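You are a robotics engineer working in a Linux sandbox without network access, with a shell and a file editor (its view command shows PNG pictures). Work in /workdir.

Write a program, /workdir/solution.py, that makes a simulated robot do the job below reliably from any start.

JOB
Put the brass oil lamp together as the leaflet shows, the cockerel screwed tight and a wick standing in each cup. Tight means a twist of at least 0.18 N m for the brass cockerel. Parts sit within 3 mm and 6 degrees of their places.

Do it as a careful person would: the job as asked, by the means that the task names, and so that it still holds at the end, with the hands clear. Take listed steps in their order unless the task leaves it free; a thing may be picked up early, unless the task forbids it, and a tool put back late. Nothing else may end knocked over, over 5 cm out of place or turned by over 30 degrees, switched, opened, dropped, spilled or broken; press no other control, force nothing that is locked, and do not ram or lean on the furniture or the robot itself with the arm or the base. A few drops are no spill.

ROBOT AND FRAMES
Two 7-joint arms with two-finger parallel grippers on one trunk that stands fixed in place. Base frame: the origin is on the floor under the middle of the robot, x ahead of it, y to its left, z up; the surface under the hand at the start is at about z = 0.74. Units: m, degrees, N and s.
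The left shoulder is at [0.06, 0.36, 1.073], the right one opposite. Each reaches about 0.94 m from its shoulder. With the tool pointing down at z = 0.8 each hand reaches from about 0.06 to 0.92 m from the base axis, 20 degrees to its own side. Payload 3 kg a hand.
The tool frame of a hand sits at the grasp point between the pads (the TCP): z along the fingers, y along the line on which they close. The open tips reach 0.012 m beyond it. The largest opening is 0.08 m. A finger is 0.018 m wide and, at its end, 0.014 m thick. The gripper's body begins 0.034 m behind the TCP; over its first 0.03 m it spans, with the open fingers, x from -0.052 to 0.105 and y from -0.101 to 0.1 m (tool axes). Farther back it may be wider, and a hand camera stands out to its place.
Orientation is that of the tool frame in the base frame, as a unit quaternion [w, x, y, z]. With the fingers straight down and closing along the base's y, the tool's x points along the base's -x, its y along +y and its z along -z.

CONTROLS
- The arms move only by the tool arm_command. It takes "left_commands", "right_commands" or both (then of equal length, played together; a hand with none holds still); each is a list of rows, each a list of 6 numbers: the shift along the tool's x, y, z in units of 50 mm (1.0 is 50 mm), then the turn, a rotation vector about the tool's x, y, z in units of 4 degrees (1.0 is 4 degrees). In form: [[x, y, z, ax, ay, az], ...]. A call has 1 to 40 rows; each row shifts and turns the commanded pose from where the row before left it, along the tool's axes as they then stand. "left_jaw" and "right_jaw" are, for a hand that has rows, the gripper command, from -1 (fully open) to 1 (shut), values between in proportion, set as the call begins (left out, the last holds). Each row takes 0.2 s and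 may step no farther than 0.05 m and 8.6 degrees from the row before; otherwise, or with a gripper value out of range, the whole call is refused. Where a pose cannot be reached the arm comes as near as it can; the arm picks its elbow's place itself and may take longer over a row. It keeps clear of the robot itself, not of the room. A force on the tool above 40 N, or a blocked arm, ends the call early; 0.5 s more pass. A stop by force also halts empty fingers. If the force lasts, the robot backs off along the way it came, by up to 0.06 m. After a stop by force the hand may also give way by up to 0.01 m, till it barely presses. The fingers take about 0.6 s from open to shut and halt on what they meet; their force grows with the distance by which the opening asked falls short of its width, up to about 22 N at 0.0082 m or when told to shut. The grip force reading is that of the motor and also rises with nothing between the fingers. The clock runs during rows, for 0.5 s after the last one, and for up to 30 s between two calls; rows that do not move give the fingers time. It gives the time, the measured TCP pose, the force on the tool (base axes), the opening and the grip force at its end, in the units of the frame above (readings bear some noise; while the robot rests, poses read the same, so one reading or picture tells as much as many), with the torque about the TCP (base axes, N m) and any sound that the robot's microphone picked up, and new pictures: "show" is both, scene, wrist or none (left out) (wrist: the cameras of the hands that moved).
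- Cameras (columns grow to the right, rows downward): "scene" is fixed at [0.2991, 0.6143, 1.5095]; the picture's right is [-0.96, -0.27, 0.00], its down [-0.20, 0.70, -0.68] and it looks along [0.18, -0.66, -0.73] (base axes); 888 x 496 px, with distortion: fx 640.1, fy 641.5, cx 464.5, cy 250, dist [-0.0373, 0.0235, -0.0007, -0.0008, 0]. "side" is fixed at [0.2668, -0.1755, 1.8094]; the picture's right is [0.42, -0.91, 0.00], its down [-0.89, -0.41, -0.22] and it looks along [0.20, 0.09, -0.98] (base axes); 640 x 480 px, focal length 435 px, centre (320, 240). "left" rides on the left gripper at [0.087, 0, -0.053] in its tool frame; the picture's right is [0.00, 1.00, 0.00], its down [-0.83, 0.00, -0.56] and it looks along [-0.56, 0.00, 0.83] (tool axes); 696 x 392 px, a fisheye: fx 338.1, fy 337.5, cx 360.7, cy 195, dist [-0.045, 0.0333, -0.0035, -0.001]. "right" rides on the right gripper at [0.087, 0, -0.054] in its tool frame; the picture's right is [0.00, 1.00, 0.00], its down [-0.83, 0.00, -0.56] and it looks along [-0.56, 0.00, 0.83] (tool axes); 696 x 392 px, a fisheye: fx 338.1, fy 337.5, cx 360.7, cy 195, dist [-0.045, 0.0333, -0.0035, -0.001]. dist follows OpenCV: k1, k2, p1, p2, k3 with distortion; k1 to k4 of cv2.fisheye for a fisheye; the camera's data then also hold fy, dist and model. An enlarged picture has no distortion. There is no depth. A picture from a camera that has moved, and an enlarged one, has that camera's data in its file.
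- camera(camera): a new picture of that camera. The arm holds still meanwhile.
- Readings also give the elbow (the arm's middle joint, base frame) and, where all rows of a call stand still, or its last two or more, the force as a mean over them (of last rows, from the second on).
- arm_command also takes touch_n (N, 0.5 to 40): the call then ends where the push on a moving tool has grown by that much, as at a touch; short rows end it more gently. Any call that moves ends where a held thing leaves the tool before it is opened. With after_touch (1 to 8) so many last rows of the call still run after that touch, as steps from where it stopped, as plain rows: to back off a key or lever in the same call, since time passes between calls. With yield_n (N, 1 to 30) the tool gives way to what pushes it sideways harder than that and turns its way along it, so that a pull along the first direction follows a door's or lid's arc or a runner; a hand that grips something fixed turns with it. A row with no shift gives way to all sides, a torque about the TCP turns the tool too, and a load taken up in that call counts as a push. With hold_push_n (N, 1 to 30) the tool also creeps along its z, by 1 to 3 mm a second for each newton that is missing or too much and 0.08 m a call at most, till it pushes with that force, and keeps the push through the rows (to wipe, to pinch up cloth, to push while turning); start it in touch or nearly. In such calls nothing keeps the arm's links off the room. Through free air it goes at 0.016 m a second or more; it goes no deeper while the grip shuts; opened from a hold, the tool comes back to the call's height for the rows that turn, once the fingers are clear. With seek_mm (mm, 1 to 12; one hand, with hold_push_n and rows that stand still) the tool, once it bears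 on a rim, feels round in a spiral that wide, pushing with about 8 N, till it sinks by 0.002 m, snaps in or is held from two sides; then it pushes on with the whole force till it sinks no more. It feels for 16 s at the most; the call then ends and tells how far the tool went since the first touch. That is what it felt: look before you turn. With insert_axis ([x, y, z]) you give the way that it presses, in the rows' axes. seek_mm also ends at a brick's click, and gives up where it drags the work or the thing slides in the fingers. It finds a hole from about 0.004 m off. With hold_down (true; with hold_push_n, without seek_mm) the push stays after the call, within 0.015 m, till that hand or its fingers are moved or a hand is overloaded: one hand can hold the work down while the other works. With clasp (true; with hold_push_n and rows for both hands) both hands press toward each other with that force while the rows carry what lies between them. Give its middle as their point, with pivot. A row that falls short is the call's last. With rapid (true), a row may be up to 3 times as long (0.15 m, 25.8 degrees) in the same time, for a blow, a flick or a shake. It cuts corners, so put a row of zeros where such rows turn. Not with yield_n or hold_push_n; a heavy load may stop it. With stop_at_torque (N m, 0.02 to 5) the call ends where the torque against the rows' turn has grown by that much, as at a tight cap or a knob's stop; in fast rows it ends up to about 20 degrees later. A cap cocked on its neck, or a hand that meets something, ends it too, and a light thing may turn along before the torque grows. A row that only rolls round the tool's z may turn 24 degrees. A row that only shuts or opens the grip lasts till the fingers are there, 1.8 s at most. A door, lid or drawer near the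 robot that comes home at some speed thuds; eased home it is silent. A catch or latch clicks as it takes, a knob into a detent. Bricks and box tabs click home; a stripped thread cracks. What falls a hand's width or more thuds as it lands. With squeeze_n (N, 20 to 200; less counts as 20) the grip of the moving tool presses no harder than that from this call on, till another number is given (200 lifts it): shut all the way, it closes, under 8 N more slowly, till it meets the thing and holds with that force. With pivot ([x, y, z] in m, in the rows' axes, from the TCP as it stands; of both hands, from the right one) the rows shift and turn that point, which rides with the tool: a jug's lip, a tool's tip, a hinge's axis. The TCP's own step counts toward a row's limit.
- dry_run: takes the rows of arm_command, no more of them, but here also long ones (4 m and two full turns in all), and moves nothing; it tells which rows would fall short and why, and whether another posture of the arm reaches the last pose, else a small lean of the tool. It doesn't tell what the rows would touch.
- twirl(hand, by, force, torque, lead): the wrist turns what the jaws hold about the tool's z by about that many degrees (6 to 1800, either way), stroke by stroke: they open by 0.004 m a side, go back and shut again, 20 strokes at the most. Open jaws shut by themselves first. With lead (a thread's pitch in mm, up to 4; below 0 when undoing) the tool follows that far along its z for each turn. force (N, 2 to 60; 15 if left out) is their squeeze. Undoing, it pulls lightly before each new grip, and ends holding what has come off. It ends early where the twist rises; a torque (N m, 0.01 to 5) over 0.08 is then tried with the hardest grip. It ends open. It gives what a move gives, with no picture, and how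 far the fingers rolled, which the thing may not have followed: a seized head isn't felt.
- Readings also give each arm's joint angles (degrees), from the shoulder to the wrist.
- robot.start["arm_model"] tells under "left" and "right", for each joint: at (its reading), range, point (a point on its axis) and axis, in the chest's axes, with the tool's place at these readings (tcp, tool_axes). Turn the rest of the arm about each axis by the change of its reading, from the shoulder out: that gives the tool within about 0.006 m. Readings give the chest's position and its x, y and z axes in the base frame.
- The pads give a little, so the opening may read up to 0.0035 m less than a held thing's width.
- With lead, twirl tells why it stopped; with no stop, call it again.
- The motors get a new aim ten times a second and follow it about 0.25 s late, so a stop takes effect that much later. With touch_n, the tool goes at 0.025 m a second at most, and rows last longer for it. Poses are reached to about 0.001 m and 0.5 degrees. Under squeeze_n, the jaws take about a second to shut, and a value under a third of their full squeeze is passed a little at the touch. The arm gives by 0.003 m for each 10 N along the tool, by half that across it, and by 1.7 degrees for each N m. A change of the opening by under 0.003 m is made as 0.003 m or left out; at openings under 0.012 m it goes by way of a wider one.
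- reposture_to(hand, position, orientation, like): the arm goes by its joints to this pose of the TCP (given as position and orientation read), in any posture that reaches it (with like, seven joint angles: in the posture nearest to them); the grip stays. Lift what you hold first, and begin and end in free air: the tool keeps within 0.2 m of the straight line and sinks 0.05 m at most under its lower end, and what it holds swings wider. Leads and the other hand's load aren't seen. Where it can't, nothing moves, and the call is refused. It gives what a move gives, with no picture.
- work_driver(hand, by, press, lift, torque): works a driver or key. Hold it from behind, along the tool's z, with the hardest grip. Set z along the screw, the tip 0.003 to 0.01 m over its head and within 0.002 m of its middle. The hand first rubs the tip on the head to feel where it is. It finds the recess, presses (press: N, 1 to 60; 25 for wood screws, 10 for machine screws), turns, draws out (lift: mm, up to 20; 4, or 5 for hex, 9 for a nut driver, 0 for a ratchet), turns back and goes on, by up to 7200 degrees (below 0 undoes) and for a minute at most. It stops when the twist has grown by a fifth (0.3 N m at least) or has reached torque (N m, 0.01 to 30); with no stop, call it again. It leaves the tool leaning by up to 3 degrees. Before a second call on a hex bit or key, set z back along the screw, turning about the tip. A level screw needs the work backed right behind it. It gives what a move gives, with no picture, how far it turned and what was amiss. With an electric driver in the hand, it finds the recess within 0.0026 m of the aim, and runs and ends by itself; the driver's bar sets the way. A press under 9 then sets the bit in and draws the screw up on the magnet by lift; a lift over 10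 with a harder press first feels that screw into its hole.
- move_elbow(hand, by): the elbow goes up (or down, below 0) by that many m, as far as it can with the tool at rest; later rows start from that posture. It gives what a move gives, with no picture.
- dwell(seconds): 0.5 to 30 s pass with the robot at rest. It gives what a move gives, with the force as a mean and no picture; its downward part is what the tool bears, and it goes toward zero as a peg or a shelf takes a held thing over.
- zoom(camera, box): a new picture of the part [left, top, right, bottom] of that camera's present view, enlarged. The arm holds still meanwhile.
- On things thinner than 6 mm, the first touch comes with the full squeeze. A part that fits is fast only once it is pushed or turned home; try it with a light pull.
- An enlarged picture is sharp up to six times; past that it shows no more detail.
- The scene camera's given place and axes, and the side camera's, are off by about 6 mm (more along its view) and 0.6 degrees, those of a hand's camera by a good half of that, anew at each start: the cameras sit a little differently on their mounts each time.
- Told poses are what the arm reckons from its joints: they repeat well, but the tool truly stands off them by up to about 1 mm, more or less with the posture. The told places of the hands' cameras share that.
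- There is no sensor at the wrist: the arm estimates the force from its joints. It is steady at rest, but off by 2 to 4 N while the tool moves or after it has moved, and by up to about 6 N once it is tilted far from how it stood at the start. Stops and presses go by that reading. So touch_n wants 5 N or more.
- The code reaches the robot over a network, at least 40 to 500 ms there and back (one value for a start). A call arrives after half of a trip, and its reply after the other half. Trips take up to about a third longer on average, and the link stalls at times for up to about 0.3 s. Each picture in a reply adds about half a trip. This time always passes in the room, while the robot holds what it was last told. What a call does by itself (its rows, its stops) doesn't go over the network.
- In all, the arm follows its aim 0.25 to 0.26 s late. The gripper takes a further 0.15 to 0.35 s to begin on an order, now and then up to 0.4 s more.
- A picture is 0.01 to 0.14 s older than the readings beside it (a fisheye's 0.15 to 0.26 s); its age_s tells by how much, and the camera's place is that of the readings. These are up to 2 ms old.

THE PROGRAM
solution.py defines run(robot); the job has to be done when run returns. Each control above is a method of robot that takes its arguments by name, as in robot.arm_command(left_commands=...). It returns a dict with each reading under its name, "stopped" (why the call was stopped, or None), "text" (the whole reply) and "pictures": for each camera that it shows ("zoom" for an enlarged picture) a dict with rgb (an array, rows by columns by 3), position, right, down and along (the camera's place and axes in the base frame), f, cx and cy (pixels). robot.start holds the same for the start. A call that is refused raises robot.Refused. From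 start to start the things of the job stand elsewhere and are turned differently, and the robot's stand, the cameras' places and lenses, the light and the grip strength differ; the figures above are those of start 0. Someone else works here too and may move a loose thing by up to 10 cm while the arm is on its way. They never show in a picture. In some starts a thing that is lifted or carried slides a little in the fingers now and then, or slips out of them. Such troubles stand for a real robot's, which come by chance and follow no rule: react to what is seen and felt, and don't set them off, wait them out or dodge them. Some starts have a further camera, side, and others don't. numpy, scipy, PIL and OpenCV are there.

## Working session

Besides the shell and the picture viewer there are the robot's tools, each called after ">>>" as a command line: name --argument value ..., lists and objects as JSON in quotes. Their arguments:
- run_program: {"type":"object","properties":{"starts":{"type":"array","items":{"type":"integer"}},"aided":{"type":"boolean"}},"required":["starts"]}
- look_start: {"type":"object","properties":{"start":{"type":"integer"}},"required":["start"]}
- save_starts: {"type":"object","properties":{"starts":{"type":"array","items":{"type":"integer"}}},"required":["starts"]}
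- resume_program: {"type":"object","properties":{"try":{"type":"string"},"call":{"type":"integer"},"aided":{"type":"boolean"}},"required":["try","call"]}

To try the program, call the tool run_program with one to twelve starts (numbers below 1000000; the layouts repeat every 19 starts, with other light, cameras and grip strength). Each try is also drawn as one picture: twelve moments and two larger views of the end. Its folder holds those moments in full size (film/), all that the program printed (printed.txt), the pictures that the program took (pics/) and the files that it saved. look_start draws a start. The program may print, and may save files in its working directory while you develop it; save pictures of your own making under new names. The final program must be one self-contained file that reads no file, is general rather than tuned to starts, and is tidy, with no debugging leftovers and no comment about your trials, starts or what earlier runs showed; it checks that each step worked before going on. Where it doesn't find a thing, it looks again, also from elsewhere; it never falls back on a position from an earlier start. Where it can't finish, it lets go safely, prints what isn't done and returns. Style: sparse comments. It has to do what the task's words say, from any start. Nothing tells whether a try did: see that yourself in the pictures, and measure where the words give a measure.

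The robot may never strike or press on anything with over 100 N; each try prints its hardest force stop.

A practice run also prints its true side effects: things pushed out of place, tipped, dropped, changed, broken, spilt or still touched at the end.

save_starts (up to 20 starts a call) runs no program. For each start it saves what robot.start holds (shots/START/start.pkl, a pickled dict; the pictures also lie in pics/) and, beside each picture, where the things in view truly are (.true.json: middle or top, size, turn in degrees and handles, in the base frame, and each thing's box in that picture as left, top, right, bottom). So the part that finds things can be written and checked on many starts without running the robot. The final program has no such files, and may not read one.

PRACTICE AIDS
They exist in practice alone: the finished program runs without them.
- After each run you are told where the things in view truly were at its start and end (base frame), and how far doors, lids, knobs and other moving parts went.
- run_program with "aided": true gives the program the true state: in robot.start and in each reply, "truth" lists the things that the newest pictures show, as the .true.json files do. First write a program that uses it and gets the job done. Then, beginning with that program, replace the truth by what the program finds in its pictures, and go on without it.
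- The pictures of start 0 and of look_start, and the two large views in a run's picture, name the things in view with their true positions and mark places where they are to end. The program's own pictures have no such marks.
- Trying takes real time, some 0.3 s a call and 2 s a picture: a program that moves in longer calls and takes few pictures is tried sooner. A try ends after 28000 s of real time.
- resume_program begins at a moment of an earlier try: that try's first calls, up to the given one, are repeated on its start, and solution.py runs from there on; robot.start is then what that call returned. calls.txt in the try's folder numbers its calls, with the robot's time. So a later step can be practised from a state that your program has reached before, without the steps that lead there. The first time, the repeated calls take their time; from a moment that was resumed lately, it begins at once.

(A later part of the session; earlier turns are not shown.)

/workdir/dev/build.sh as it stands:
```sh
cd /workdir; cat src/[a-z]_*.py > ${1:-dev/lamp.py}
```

```bash
cd /workdir; md5sum solution.py dev/final_024.py; wc -l solution.py src/*.py; ls
```

```text
e1b63a9c21208c9686377d0ae20e8e89  solution.py
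e1b63a9c21208c9686377d0ae20e8e89  dev/final_024.py
  2006 solution.py
    79 src/a_geom.py
   165 src/b_shapes.py
   150 src/c_vision.py
   232 src/d_survey.py
    88 src/e_hand.py
   160 src/f_arms.py
   244 src/g_plan.py
   302 src/h_bench.py
   273 src/i_handling.py
   321 src/j_job.py
  4020 total
dev
pics
runs
shots
solution.py
src
start0
```

```bash
cd /workdir; sh dev/build.sh dev/lamp.py; diff dev/final_024.py dev/lamp.py
```

```text
605c605
<         tall = self.heights > 0.19
---
>         tall = ndimage.binary_dilation(self.heights > 0.19, iterations=10, mask=self.heights > 0.06)
614a615,619
>     def way_out(self, point):
>         """The level direction away from what stands close by the point; zero in the open."""
>         cells = np.argwhere(self.heights > 0) - self.cell_of(point)[:2]
>         return unit(np.r_[-cells[norm(cells, axis=1) < 0.06 / self.CELL].sum(0), 0])
> 
937c942
<     tools = [tool_at(height * UP, yaw, tilt) for tilt in (0, 25, -25, 44) for yaw in ALL_ROUND]
---
>     tools = [tool_at(height * UP, yaw, tilt) for tilt in (0, 25, -20, -31, 46) for yaw in range(0, 360, 5)]
1897,1898c1902,1906
<         source.opening = min(2 * part.radius + 0.016, 0.08)
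<         tools = [(hand, source.tool(grip, 0)) for grip in rough_grips(part, source.opening) for hand in HANDS]
---
>         source.opening, out = min(2 * part.radius + 0.016, 0.08), planner.room.way_out(part.pose[:3, 3])
>         # The map errs on the safe side, and the last stretch is gone by touch.
>         source.fixed = source.fixed - 0.007 * out
>         tools = [(hand, shifted(source.tool(grip, 0), 0.003 * out))
>                  for grip in rough_grips(part, source.opening) for hand in HANDS]
```

```bash
cd /workdir; cat src/a_geom.py src/b_shapes.py src/c_vision.py
```

```text
"""Puts the brass oil lamp together: stems, crown, cockerel, five cups and five wicks."""
import itertools
from dataclasses import dataclass, field

import cv2
import numpy as np
from scipy import ndimage
from scipy.optimize import linear_sum_assignment
from scipy.spatial.transform import Rotation

TABLE = 0.74
UP = np.array([0.0, 0.0, 1.0])
HANDS = ("left", "right")


# ---------------------------------------------------------------- frames

def frame(at=(0, 0, 0), **turns):
    """A 4x4 pose; turns are in degrees about the named axes, outermost first."""
    pose = np.eye(4)
    for axis, degrees in turns.items():
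        pose[:3, :3] = pose[:3, :3] @ cv2.Rodrigues(np.eye(3)["xyz".index(axis)] * np.radians(degrees))[0]
    pose[:3, 3] = at
    return pose


def twist(six):
    pose = frame(six[:3])
    pose[:3, :3] = cv2.Rodrigues(np.array(six[3:], float))[0]
    return pose


def shifted(pose, by):
    moved = pose.copy()
    moved[:3, 3] += by
    return moved


def carry(pose, points):
    return np.asarray(points) @ pose[:3, :3].T + pose[:3, 3]


inv = np.linalg.inv
norm = np.linalg.norm


def unit(v):
    return v / np.maximum(norm(v, axis=-1, keepdims=True), 1e-12)


def wrap(degrees, period=360):
    return (degrees + period / 2) % period - period / 2


def bearing(v):
    return float(np.degrees(np.arctan2(v[1], v[0])))


def toward(degrees):
    return np.array([np.cos(np.radians(degrees)), np.sin(np.radians(degrees)), 0.0])


def apart(a, b):
    return float(norm(a[:2, 3] - b[:2, 3]))


def mismatch(a, b):
    step = inv(a) @ b
    return norm(step[:3, 3]), np.degrees(Rotation.from_matrix(step[:3, :3]).magnitude())


def alike(a, b, distance, angle):
    return (np.array(mismatch(a, b)) < (distance, angle)).all()


def lean(pose):
    return float(np.degrees(np.arccos(np.clip(pose[2, 2], -1, 1))))


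# ---------------------------------------------------------------- shapes

class Piece:
    """A solid made from an anticlockwise polygon (mm); corners sharper than `crease` show as edges."""
    CELL = 0.00025

    def __init__(self, polygon, crease=25):
        self.corners = np.array(polygon, float) / 1000
        self.sides = np.roll(self.corners, -1, 0) - self.corners
        self.normals = unit(self.sides[:, ::-1] * [1, -1])
        self.sharp = (self.normals * np.roll(self.normals, 1, 0)).sum(1) < np.cos(np.radians(crease))
        self.outline = np.vstack([np.linspace(a, a + d, int(norm(d) / 0.005) + 1, endpoint=False)
                                  for a, d in zip(self.corners, self.sides)])

    def fill(self, corners):
        self.origin = corners.min(0) - 0.001
        cells = np.round((corners - self.origin) / self.CELL).astype(np.int32)
        grid = np.zeros(cells.max(0)[::-1] + 4, np.uint8)
        self.grid = cv2.erode(cv2.fillPoly(grid, [cells], 1), np.ones((5, 5), np.uint8)) > 0

    def covers(self, a, b):
        col = np.clip((a - self.origin[0]) / self.CELL + 0.5, 0, self.grid.shape[1] - 1).astype(int)
        row = np.clip((b - self.origin[1]) / self.CELL + 0.5, 0, self.grid.shape[0] - 1).astype(int)
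        return self.grid[row, col]

    def hides(self, points, eye):
        way = unit(eye - points)
        along = ((self.middle - points) * way).sum(1)
        chord = self.radius ** 2 - ((self.middle - points) ** 2).sum(1) + along ** 2
        half = np.sqrt(np.maximum(chord, 0))
        near = (chord > 0) & (along + half > 0)
        steps = np.linspace(np.maximum(along - half, 0)[near], (along + half)[near], 16 + int(self.radius / 0.0009)).T
        hidden = np.zeros(len(points), bool)
        hidden[near] = self.holds(points[near, None] + steps[..., None] * way[near, None]).any(1)
        return hidden


def dotted(a, b, spacing=0.0012):
    count = int(np.clip(norm(b - a) / spacing, 1, 40))
    return a + (np.arange(count)[:, None] + 0.5) / count * (b - a), np.tile(unit(b - a), (count, 1))


class Round(Piece):
    """The polygon, as (radius, height), turned about z."""

    def __init__(self, polygon, crease=25):
        super().__init__(polygon, crease)
        r, z = self.corners.T
        self.fill(np.c_[np.where(r > 0, r, -0.002), z])
        self.middle = UP * (z.min() + z.max()) / 2
        self.radius = np.hypot(r, z - self.middle[2]).max()
        turn = np.linspace(0, 2 * np.pi, 20, endpoint=False)
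        rims = [np.c_[a * np.cos(turn), a * np.sin(turn), b + 0 * turn] for a, b in self.corners]
        self.facets = [np.vstack([rims[i - 1], rims[i]]) for i in range(len(r)) if r[i - 1] + r[i] > 0]
        self.skin = np.array([a * toward(t) + b * UP for a, b in self.outline
                              for t in np.linspace(0, 360, int(a / 0.001) + 1, endpoint=False)])

    def holds(self, p):
        return self.covers(np.hypot(p[..., 0], p[..., 1]), p[..., 2])

    def edges(self, eye):
        out, azimuth = np.hypot(*eye[:2]) + 1e-9, np.arctan2(eye[1], eye[0])
        for i, (r, z) in enumerate(self.corners):
            if r > 0:
                turn = np.linspace(0, 2 * np.pi, int(np.clip(r / 0.0002, 16, 110)), endpoint=False)
                sight = np.c_[out * np.cos(turn - azimuth) - r, eye[2] - z + 0 * turn]
                before, after = sight @ self.normals[i - 1] > 0, sight @ self.normals[i] > 0
                turn = turn[(before != after) | (self.sharp[i] & after)]
                cos, sin = np.cos(turn), np.sin(turn)
                yield np.c_[r * cos, r * sin, z + 0 * turn], np.c_[-sin, cos, 0 * turn]
            (nr, nz), (dr, dz) = self.normals[i], self.sides[i]
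            if r + dr > 0 and abs(nr * r - nz * (eye[2] - z)) < abs(nr) * out:
                spread = np.arccos((nr * r - nz * (eye[2] - z)) / (nr * out))
                for way in (toward(np.degrees(azimuth + spread)), toward(np.degrees(azimuth - spread))):
                    yield dotted(r * way + z * UP, (r + dr) * way + (z + dz) * UP)


class Slab(Piece):
    """The polygon, as (x, z), drawn out along y."""

    def __init__(self, polygon, thickness, crease=25):
        super().__init__(polygon, crease)
        self.fill(self.corners)
        self.half = np.array([0, thickness / 2000, 0])
        self.flat = np.insert(self.corners, 1, 0, axis=1)
        self.middle = (self.flat.min(0) + self.flat.max(0)) / 2
        self.radius = norm(self.flat + self.half - self.middle, axis=1).max()
        self.facets = [self.flat + self.half, self.flat - self.half]
        self.facets += [np.array([a + self.half, b + self.half, b - self.half, a - self.half])
                        for a, b in zip(self.flat, np.roll(self.flat, 1, 0))]
        self.skin = np.vstack([np.insert(self.outline, 1, y, axis=1) for y in (self.half[1], -self.half[1])])

    def holds(self, p):
        return (np.abs(p[..., 1]) < self.half[1] - 0.0004) & self.covers(p[..., 0], p[..., 2])

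    def edges(self, eye):
        facing = ((eye[[0, 2]] - self.corners) * self.normals).sum(1) > 0
        for i, (a, b) in enumerate(zip(self.flat, np.roll(self.flat, -1, 0))):
            for side in (self.half, -self.half):
                if facing[i] or (eye - side) @ side > 0:
                    yield dotted(a + side, b + side)
            if facing[i] != facing[i - 1] or (facing[i] and self.sharp[i]):
                yield dotted(a + self.half, a - self.half)


def placed(shape, pose):
    """A shape is a list of (piece, pose)."""
    return [(piece, pose @ own) for piece, own in shape]


def skin_of(shape):
    return np.vstack([np.empty((0, 3))] + [carry(pose, piece.skin) for piece, pose in shape])


def visible_edges(shape, eye, screens=()):
    """Points and directions of the shape's edges that neither it nor the screens hide from the eye."""
    points, ways = [], []
    for piece, pose in shape:
        for p, w in piece.edges(carry(inv(pose), eye)):
            points.append(carry(pose, p))
            ways.append(w @ pose[:3, :3].T)
    points, ways = np.vstack(points), np.vstack(ways)
    for piece, pose in [*shape, *screens]:
        back = inv(pose)
        shown = ~piece.hides(carry(back, points), carry(back, eye))
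        points, ways = points[shown], ways[shown]
    return points, ways


RING_RADIUS = 0.066
RINGS = [frame(z=72 * i) @ frame((RING_RADIUS, 0, 0)) for i in range(5)]
RING = Round([(10.4, 0), (15.5, 0), (15.5, 6), (12, 6), (10.4, 4.4)])
SPOKE = Slab([(13, 1), (51, 1), (51, 5), (13, 5)], 7)
COCKEREL_PLATE = [
    (3.5, 20), (2.5, 27.5), (10, 30.7), (14.7, 37.5), (15.3, 45), (15.6, 53), (17, 54), (16.3, 57), (21.5, 59),
    (16.5, 61.8), (17.3, 64.6), (15, 64.3), (13.5, 67.8), (11.8, 65.2), (9, 66.6), (8.8, 61.5), (6, 50.5),
    (2, 46.3), (-4.5, 47.5), (-8, 53.5), (-12.5, 60.4), (-18.6, 61.3), (-22.6, 57.8), (-19, 57), (-23.2, 50.8),
    (-18.3, 50.5), (-22.3, 43.3), (-17.3, 44.5), (-18.7, 36.5), (-13, 38.5), (-8.5, 31), (-2.3, 27.5), (-3.3, 20)]


def whole(*pieces):
    return [(piece, frame()) for piece in pieces]


# The ribbed stem's ends differ only by this countersink in its underside.
SINK = whole(Round([(5.7, 0), (5.9, 0), (5.8, 0.1)]))
SHAPES = {
    "foot": whole(Round([(0, 0), (66, 0), (66, 5), (60, 8), (59, 13), (46, 22), (26.5, 29.5), (15, 38),
                         (18.5, 42.5), (16, 50), (0, 50)], 40),
                  Round([(0, 50), (4, 50), (4, 171), (0, 171)]),
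                  Round([(0, 171), (4, 171), (4, 181), (3, 182.3), (0, 182.3)])),
    "bulbous stem": whole(Round([(4.4, 0), (15, 0), (15, 4), (11, 7.5), (16, 11), (20, 16), (22, 22), (21.5, 28),
                                 (18, 35), (13.5, 42), (10.3, 47), (10, 50), (14, 52), (14, 56), (4.4, 56)])),
    "crown": whole(Round([(4.4, 0), (14, 0), (14, 22), (4.4, 22)]))
    + [(RING, ring) for ring in RINGS] + [(SPOKE, frame(z=72 * i)) for i in range(5)],
    "ribbed stem": whole(Round([(4.4, 0), (13.5, 0), (13.5, 4), (10.5, 8.5), (13.2, 12.5), (10.5, 16.5), (13.2, 20.5),
                                (10.5, 24.5), (13.2, 28.5), (10.5, 32.5), (13.5, 38), (13.5, 42), (4.4, 42)], 40)),
    "cockerel": whole(Round([(0, 0), (15, 0), (15, 13.3), (12, 17.5), (4, 21), (0, 21)]), Slab(COCKEREL_PLATE, 8)),
    "cup": whole(Round([(0, 0), (9.7, 0), (9.7, 7), (16, 7), (21.5, 11.5), (22, 15), (22, 22), (20.5, 22), (19.5, 14.5),
                        (12, 11), (0, 11)], 50)),
    "wick": whole(Round([(0, 0), (6, 0), (9, 3), (9, 10.5), (7, 13.5), (3.4, 17), (3, 28), (1, 34),
                         (0, 34)], 100)),
}


# ---------------------------------------------------------------- pictures

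class View:
    """A picture with its lens; `told` is the camera's pose as reported, `mount` the correction found for it."""

    def __init__(self, picture, mount=None):
        self.rgb = picture["rgb"]
        self.focal = np.array([picture["f"], picture.get("fy", picture["f"])])
        self.centre = np.array([picture["cx"], picture["cy"]], float)
        self.fisheye = picture["dist"] if picture.get("model") == "fisheye" else None
        self.told = frame(picture["position"])
        self.told[:3, :3] = np.array([picture["right"], picture["down"], picture["along"]]).T
        self.mount = np.zeros(6) if mount is None else mount
        self._slopes = None

    @property
    def pose(self):
        return self.told @ twist(self.mount)

    def lens(self, p):
        depth = np.maximum(p[..., 2:], 1e-3)
        if self.fisheye is None:
            return self.centre + self.focal * p[..., :2] / depth
        off = norm(p[..., :2], axis=-1, keepdims=True) + 1e-9
        angle = np.arctan2(off, depth)
        bent = angle * (1 + sum(k * angle ** (2 * i + 2) for i, k in enumerate(self.fisheye)))
        return self.centre + self.focal * p[..., :2] * bent / off

    def pixels(self, points):
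        return self.lens(carry(inv(self.pose), points))

    def on_level(self, pixels, z):
        flat = (np.array(pixels, float) - self.centre) / self.focal
        if self.fisheye is not None:
            flat = cv2.fisheye.undistortPoints(flat.reshape(-1, 1, 2), np.eye(3), np.array(self.fisheye))
        rays = np.insert(flat.reshape(-1, 2), 2, 1, axis=1) @ self.pose[:3, :3].T
        return self.pose[:3, 3] + rays * (z - self.pose[2, 3]) / np.minimum(rays[:, 2:], -1e-3)

    def shows(self, pixels, border=4):
        return ((pixels > border) & (pixels < np.array(self.rgb.shape[1::-1]) - 1 - border)).all(-1)

    @property
    def slopes(self):
        """Per pixel: how clearly an edge runs there (0 to 1), as a vector at twice its angle, and its steepness."""
        if self._slopes is None:
            image = cv2.GaussianBlur(np.sqrt(self.rgb.astype(np.float32) + 4), (0, 0), 1.3)
            dx, dy = (cv2.Sobel(image, -1, i, 1 - i, scale=1 / 8) for i in (1, 0))
            cos, sin = (dx * dx - dy * dy).sum(2), 2 * (dx * dy).sum(2)
            power = np.hypot(cos, sin)
            clear = 1 / (power + max(12 * np.median(power), 0.01))
            self._slopes = np.dstack([cos * clear, sin * clear, np.sqrt(power)])
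        return self._slopes


def sample(image, pixels):
    spots = pixels.reshape(-1, pixels.shape[-2], 2).astype(np.float32)
    return cv2.remap(image, spots, None, cv2.INTER_LINEAR).reshape(*pixels.shape[:-1], *image.shape[2:])


def doubled(normals):
    return np.stack([normals[..., 0] ** 2 - normals[..., 1] ** 2, 2 * normals[..., 0] * normals[..., 1]], -1)


class Match:
    """A shape's edges laid over one picture. `place(x)` is the shape's pose as the camera sees it."""

    def __init__(self, view, shape, place, screens=()):
        self.view, self.shape, self.place = view, shape, place
        self.screens = placed(screens, inv(view.pose))

    def lay(self, x):
        back = inv(self.place(x))
        points, ways = visible_edges(self.shape, back[:3, 3], placed(self.screens, back))
        pixels = self.pixels(x, points)
        along = unit(self.pixels(x, points + 1e-4 * ways) - pixels)
        shown = self.view.shows(pixels)
        self.points, self.normals = points[shown], along[shown, ::-1] * [1, -1]
        self.scale = self.view.focal[0] / 1000 / norm(carry(self.place(x), points.mean(0))) if len(points) else 1
        return len(self.points) >= 20

    def pixels(self, x, points=None):
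        return self.view.lens(carry(self.place(x), self.points if points is None else points))

    def sweep(self, trials, blur_mm):
        """How well the edges lie for each of the trial values."""
        shrink = max(1.0, blur_mm * self.scale / 1.5)
        field = cv2.resize(self.view.slopes[..., :2], None, fx=1 / shrink, fy=1 / shrink, interpolation=cv2.INTER_AREA)
        field = cv2.GaussianBlur(field, (0, 0), blur_mm * self.scale / shrink)
        every = max(1, len(self.points) // 250)
        poses = np.array([self.place(trial) for trial in trials])
        pixels = self.view.lens(self.points[::every] @ poses[:, :3, :3].transpose(0, 2, 1) + poses[:, None, :3, 3])
        return (sample(field, (pixels + 0.5) / shrink - 0.5) * doubled(self.normals[::every])).sum(2).mean(1)

    def nearest(self, x, reach):
        """For each point, how far along its normal the best edge lies (pixels), and how clear that edge is."""
        steps = np.arange(-int(reach) - 2, int(reach) + 3)
        seen = sample(self.view.slopes, self.pixels(x)[:, None] + steps[:, None] * self.normals[:, None])
        clear = (seen[..., :2] * doubled(self.normals)[:, None]).sum(2)[:, 1:-1]
        before, steep, after = seen[:, :-2, 2], seen[:, 1:-1, 2], seen[:, 2:, 2]
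        clear = np.where((steep > before) & (steep >= after), np.maximum(clear, 0), 0)
        offsets = steps[1:-1] + (after - before) / np.maximum(2 * (2 * steep - before - after), 1e-6)
        best = np.arange(len(seen)), np.argmax(clear / (1 + (steps[1:-1] / reach) ** 2), 1)
        return np.where(clear[best] > 0, offsets[best], 0), clear[best]

    def score(self, x):
        tolerance = max(1.2, 0.3 * self.scale)
        offsets, clear = self.nearest(x, 2 * tolerance)
        return float(np.mean((np.abs(offsets) < tolerance) * np.minimum(clear / 0.5, 1)))


def refine(matches, x, spread, reaches_mm=(1.5, 1.0, 0.7, 0.5, 0.4, 0.4)):
    """Least-squares fit of x to the matches; `spread` is how far each value may be expected to be from zero."""
    x, spread = np.array(x, float), np.array(spread, float)
    for i, reach_mm in enumerate(reaches_mm):
        if i % 3 == 0 and not all([match.lay(x) for match in matches]):
            return x, 0.0
        rows, misses, weights = [], [], []
        for match in matches:
            reach = max(2.0, reach_mm * match.scale)
            offsets, clear = match.nearest(x, reach)
            base = match.pixels(x)
            rows.append(np.array([((match.pixels(x + d) - base) * match.normals).sum(1)
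                                  for d in np.diag(spread * 1e-3)]).T * 1e3 / reach)
            misses.append(offsets / reach)
            weights.append(clear ** 2)
        rows, misses, weights = np.vstack(rows), np.concatenate(misses), np.concatenate(weights)
        step = np.zeros(len(x))
        for _ in range(4):
            w = weights / (1 + (2.5 * (misses - rows @ step)) ** 2)
            step = np.linalg.solve(rows.T * w @ rows + np.eye(len(x)), rows.T * w @ misses - x / spread)
        x += step * spread
    return x, min(match.score(x) for match in matches)


def locate(view, shape, pose_of, spread, search, screens=(), blur_mm=0.8):
    """Fits pose_of(x), starting from the best of a grid (`search`: a list of values for each of the first x)."""
    to_camera = inv(view.pose)
    match = Match(view, shape, lambda x: to_camera @ pose_of(x), screens)
    x = np.zeros(len(spread))
    if not match.lay(x):
        return pose_of(x), 0.0
    trials = np.array([[*values, *x[len(values):]] for values in itertools.product(*search)])
    x, score = refine([match], trials[np.argmax(match.sweep(trials, blur_mm))], spread)
    return pose_of(x), score


def span(half, step):
    return np.arange(-round(half / step), round(half / step) + 1) * step
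```

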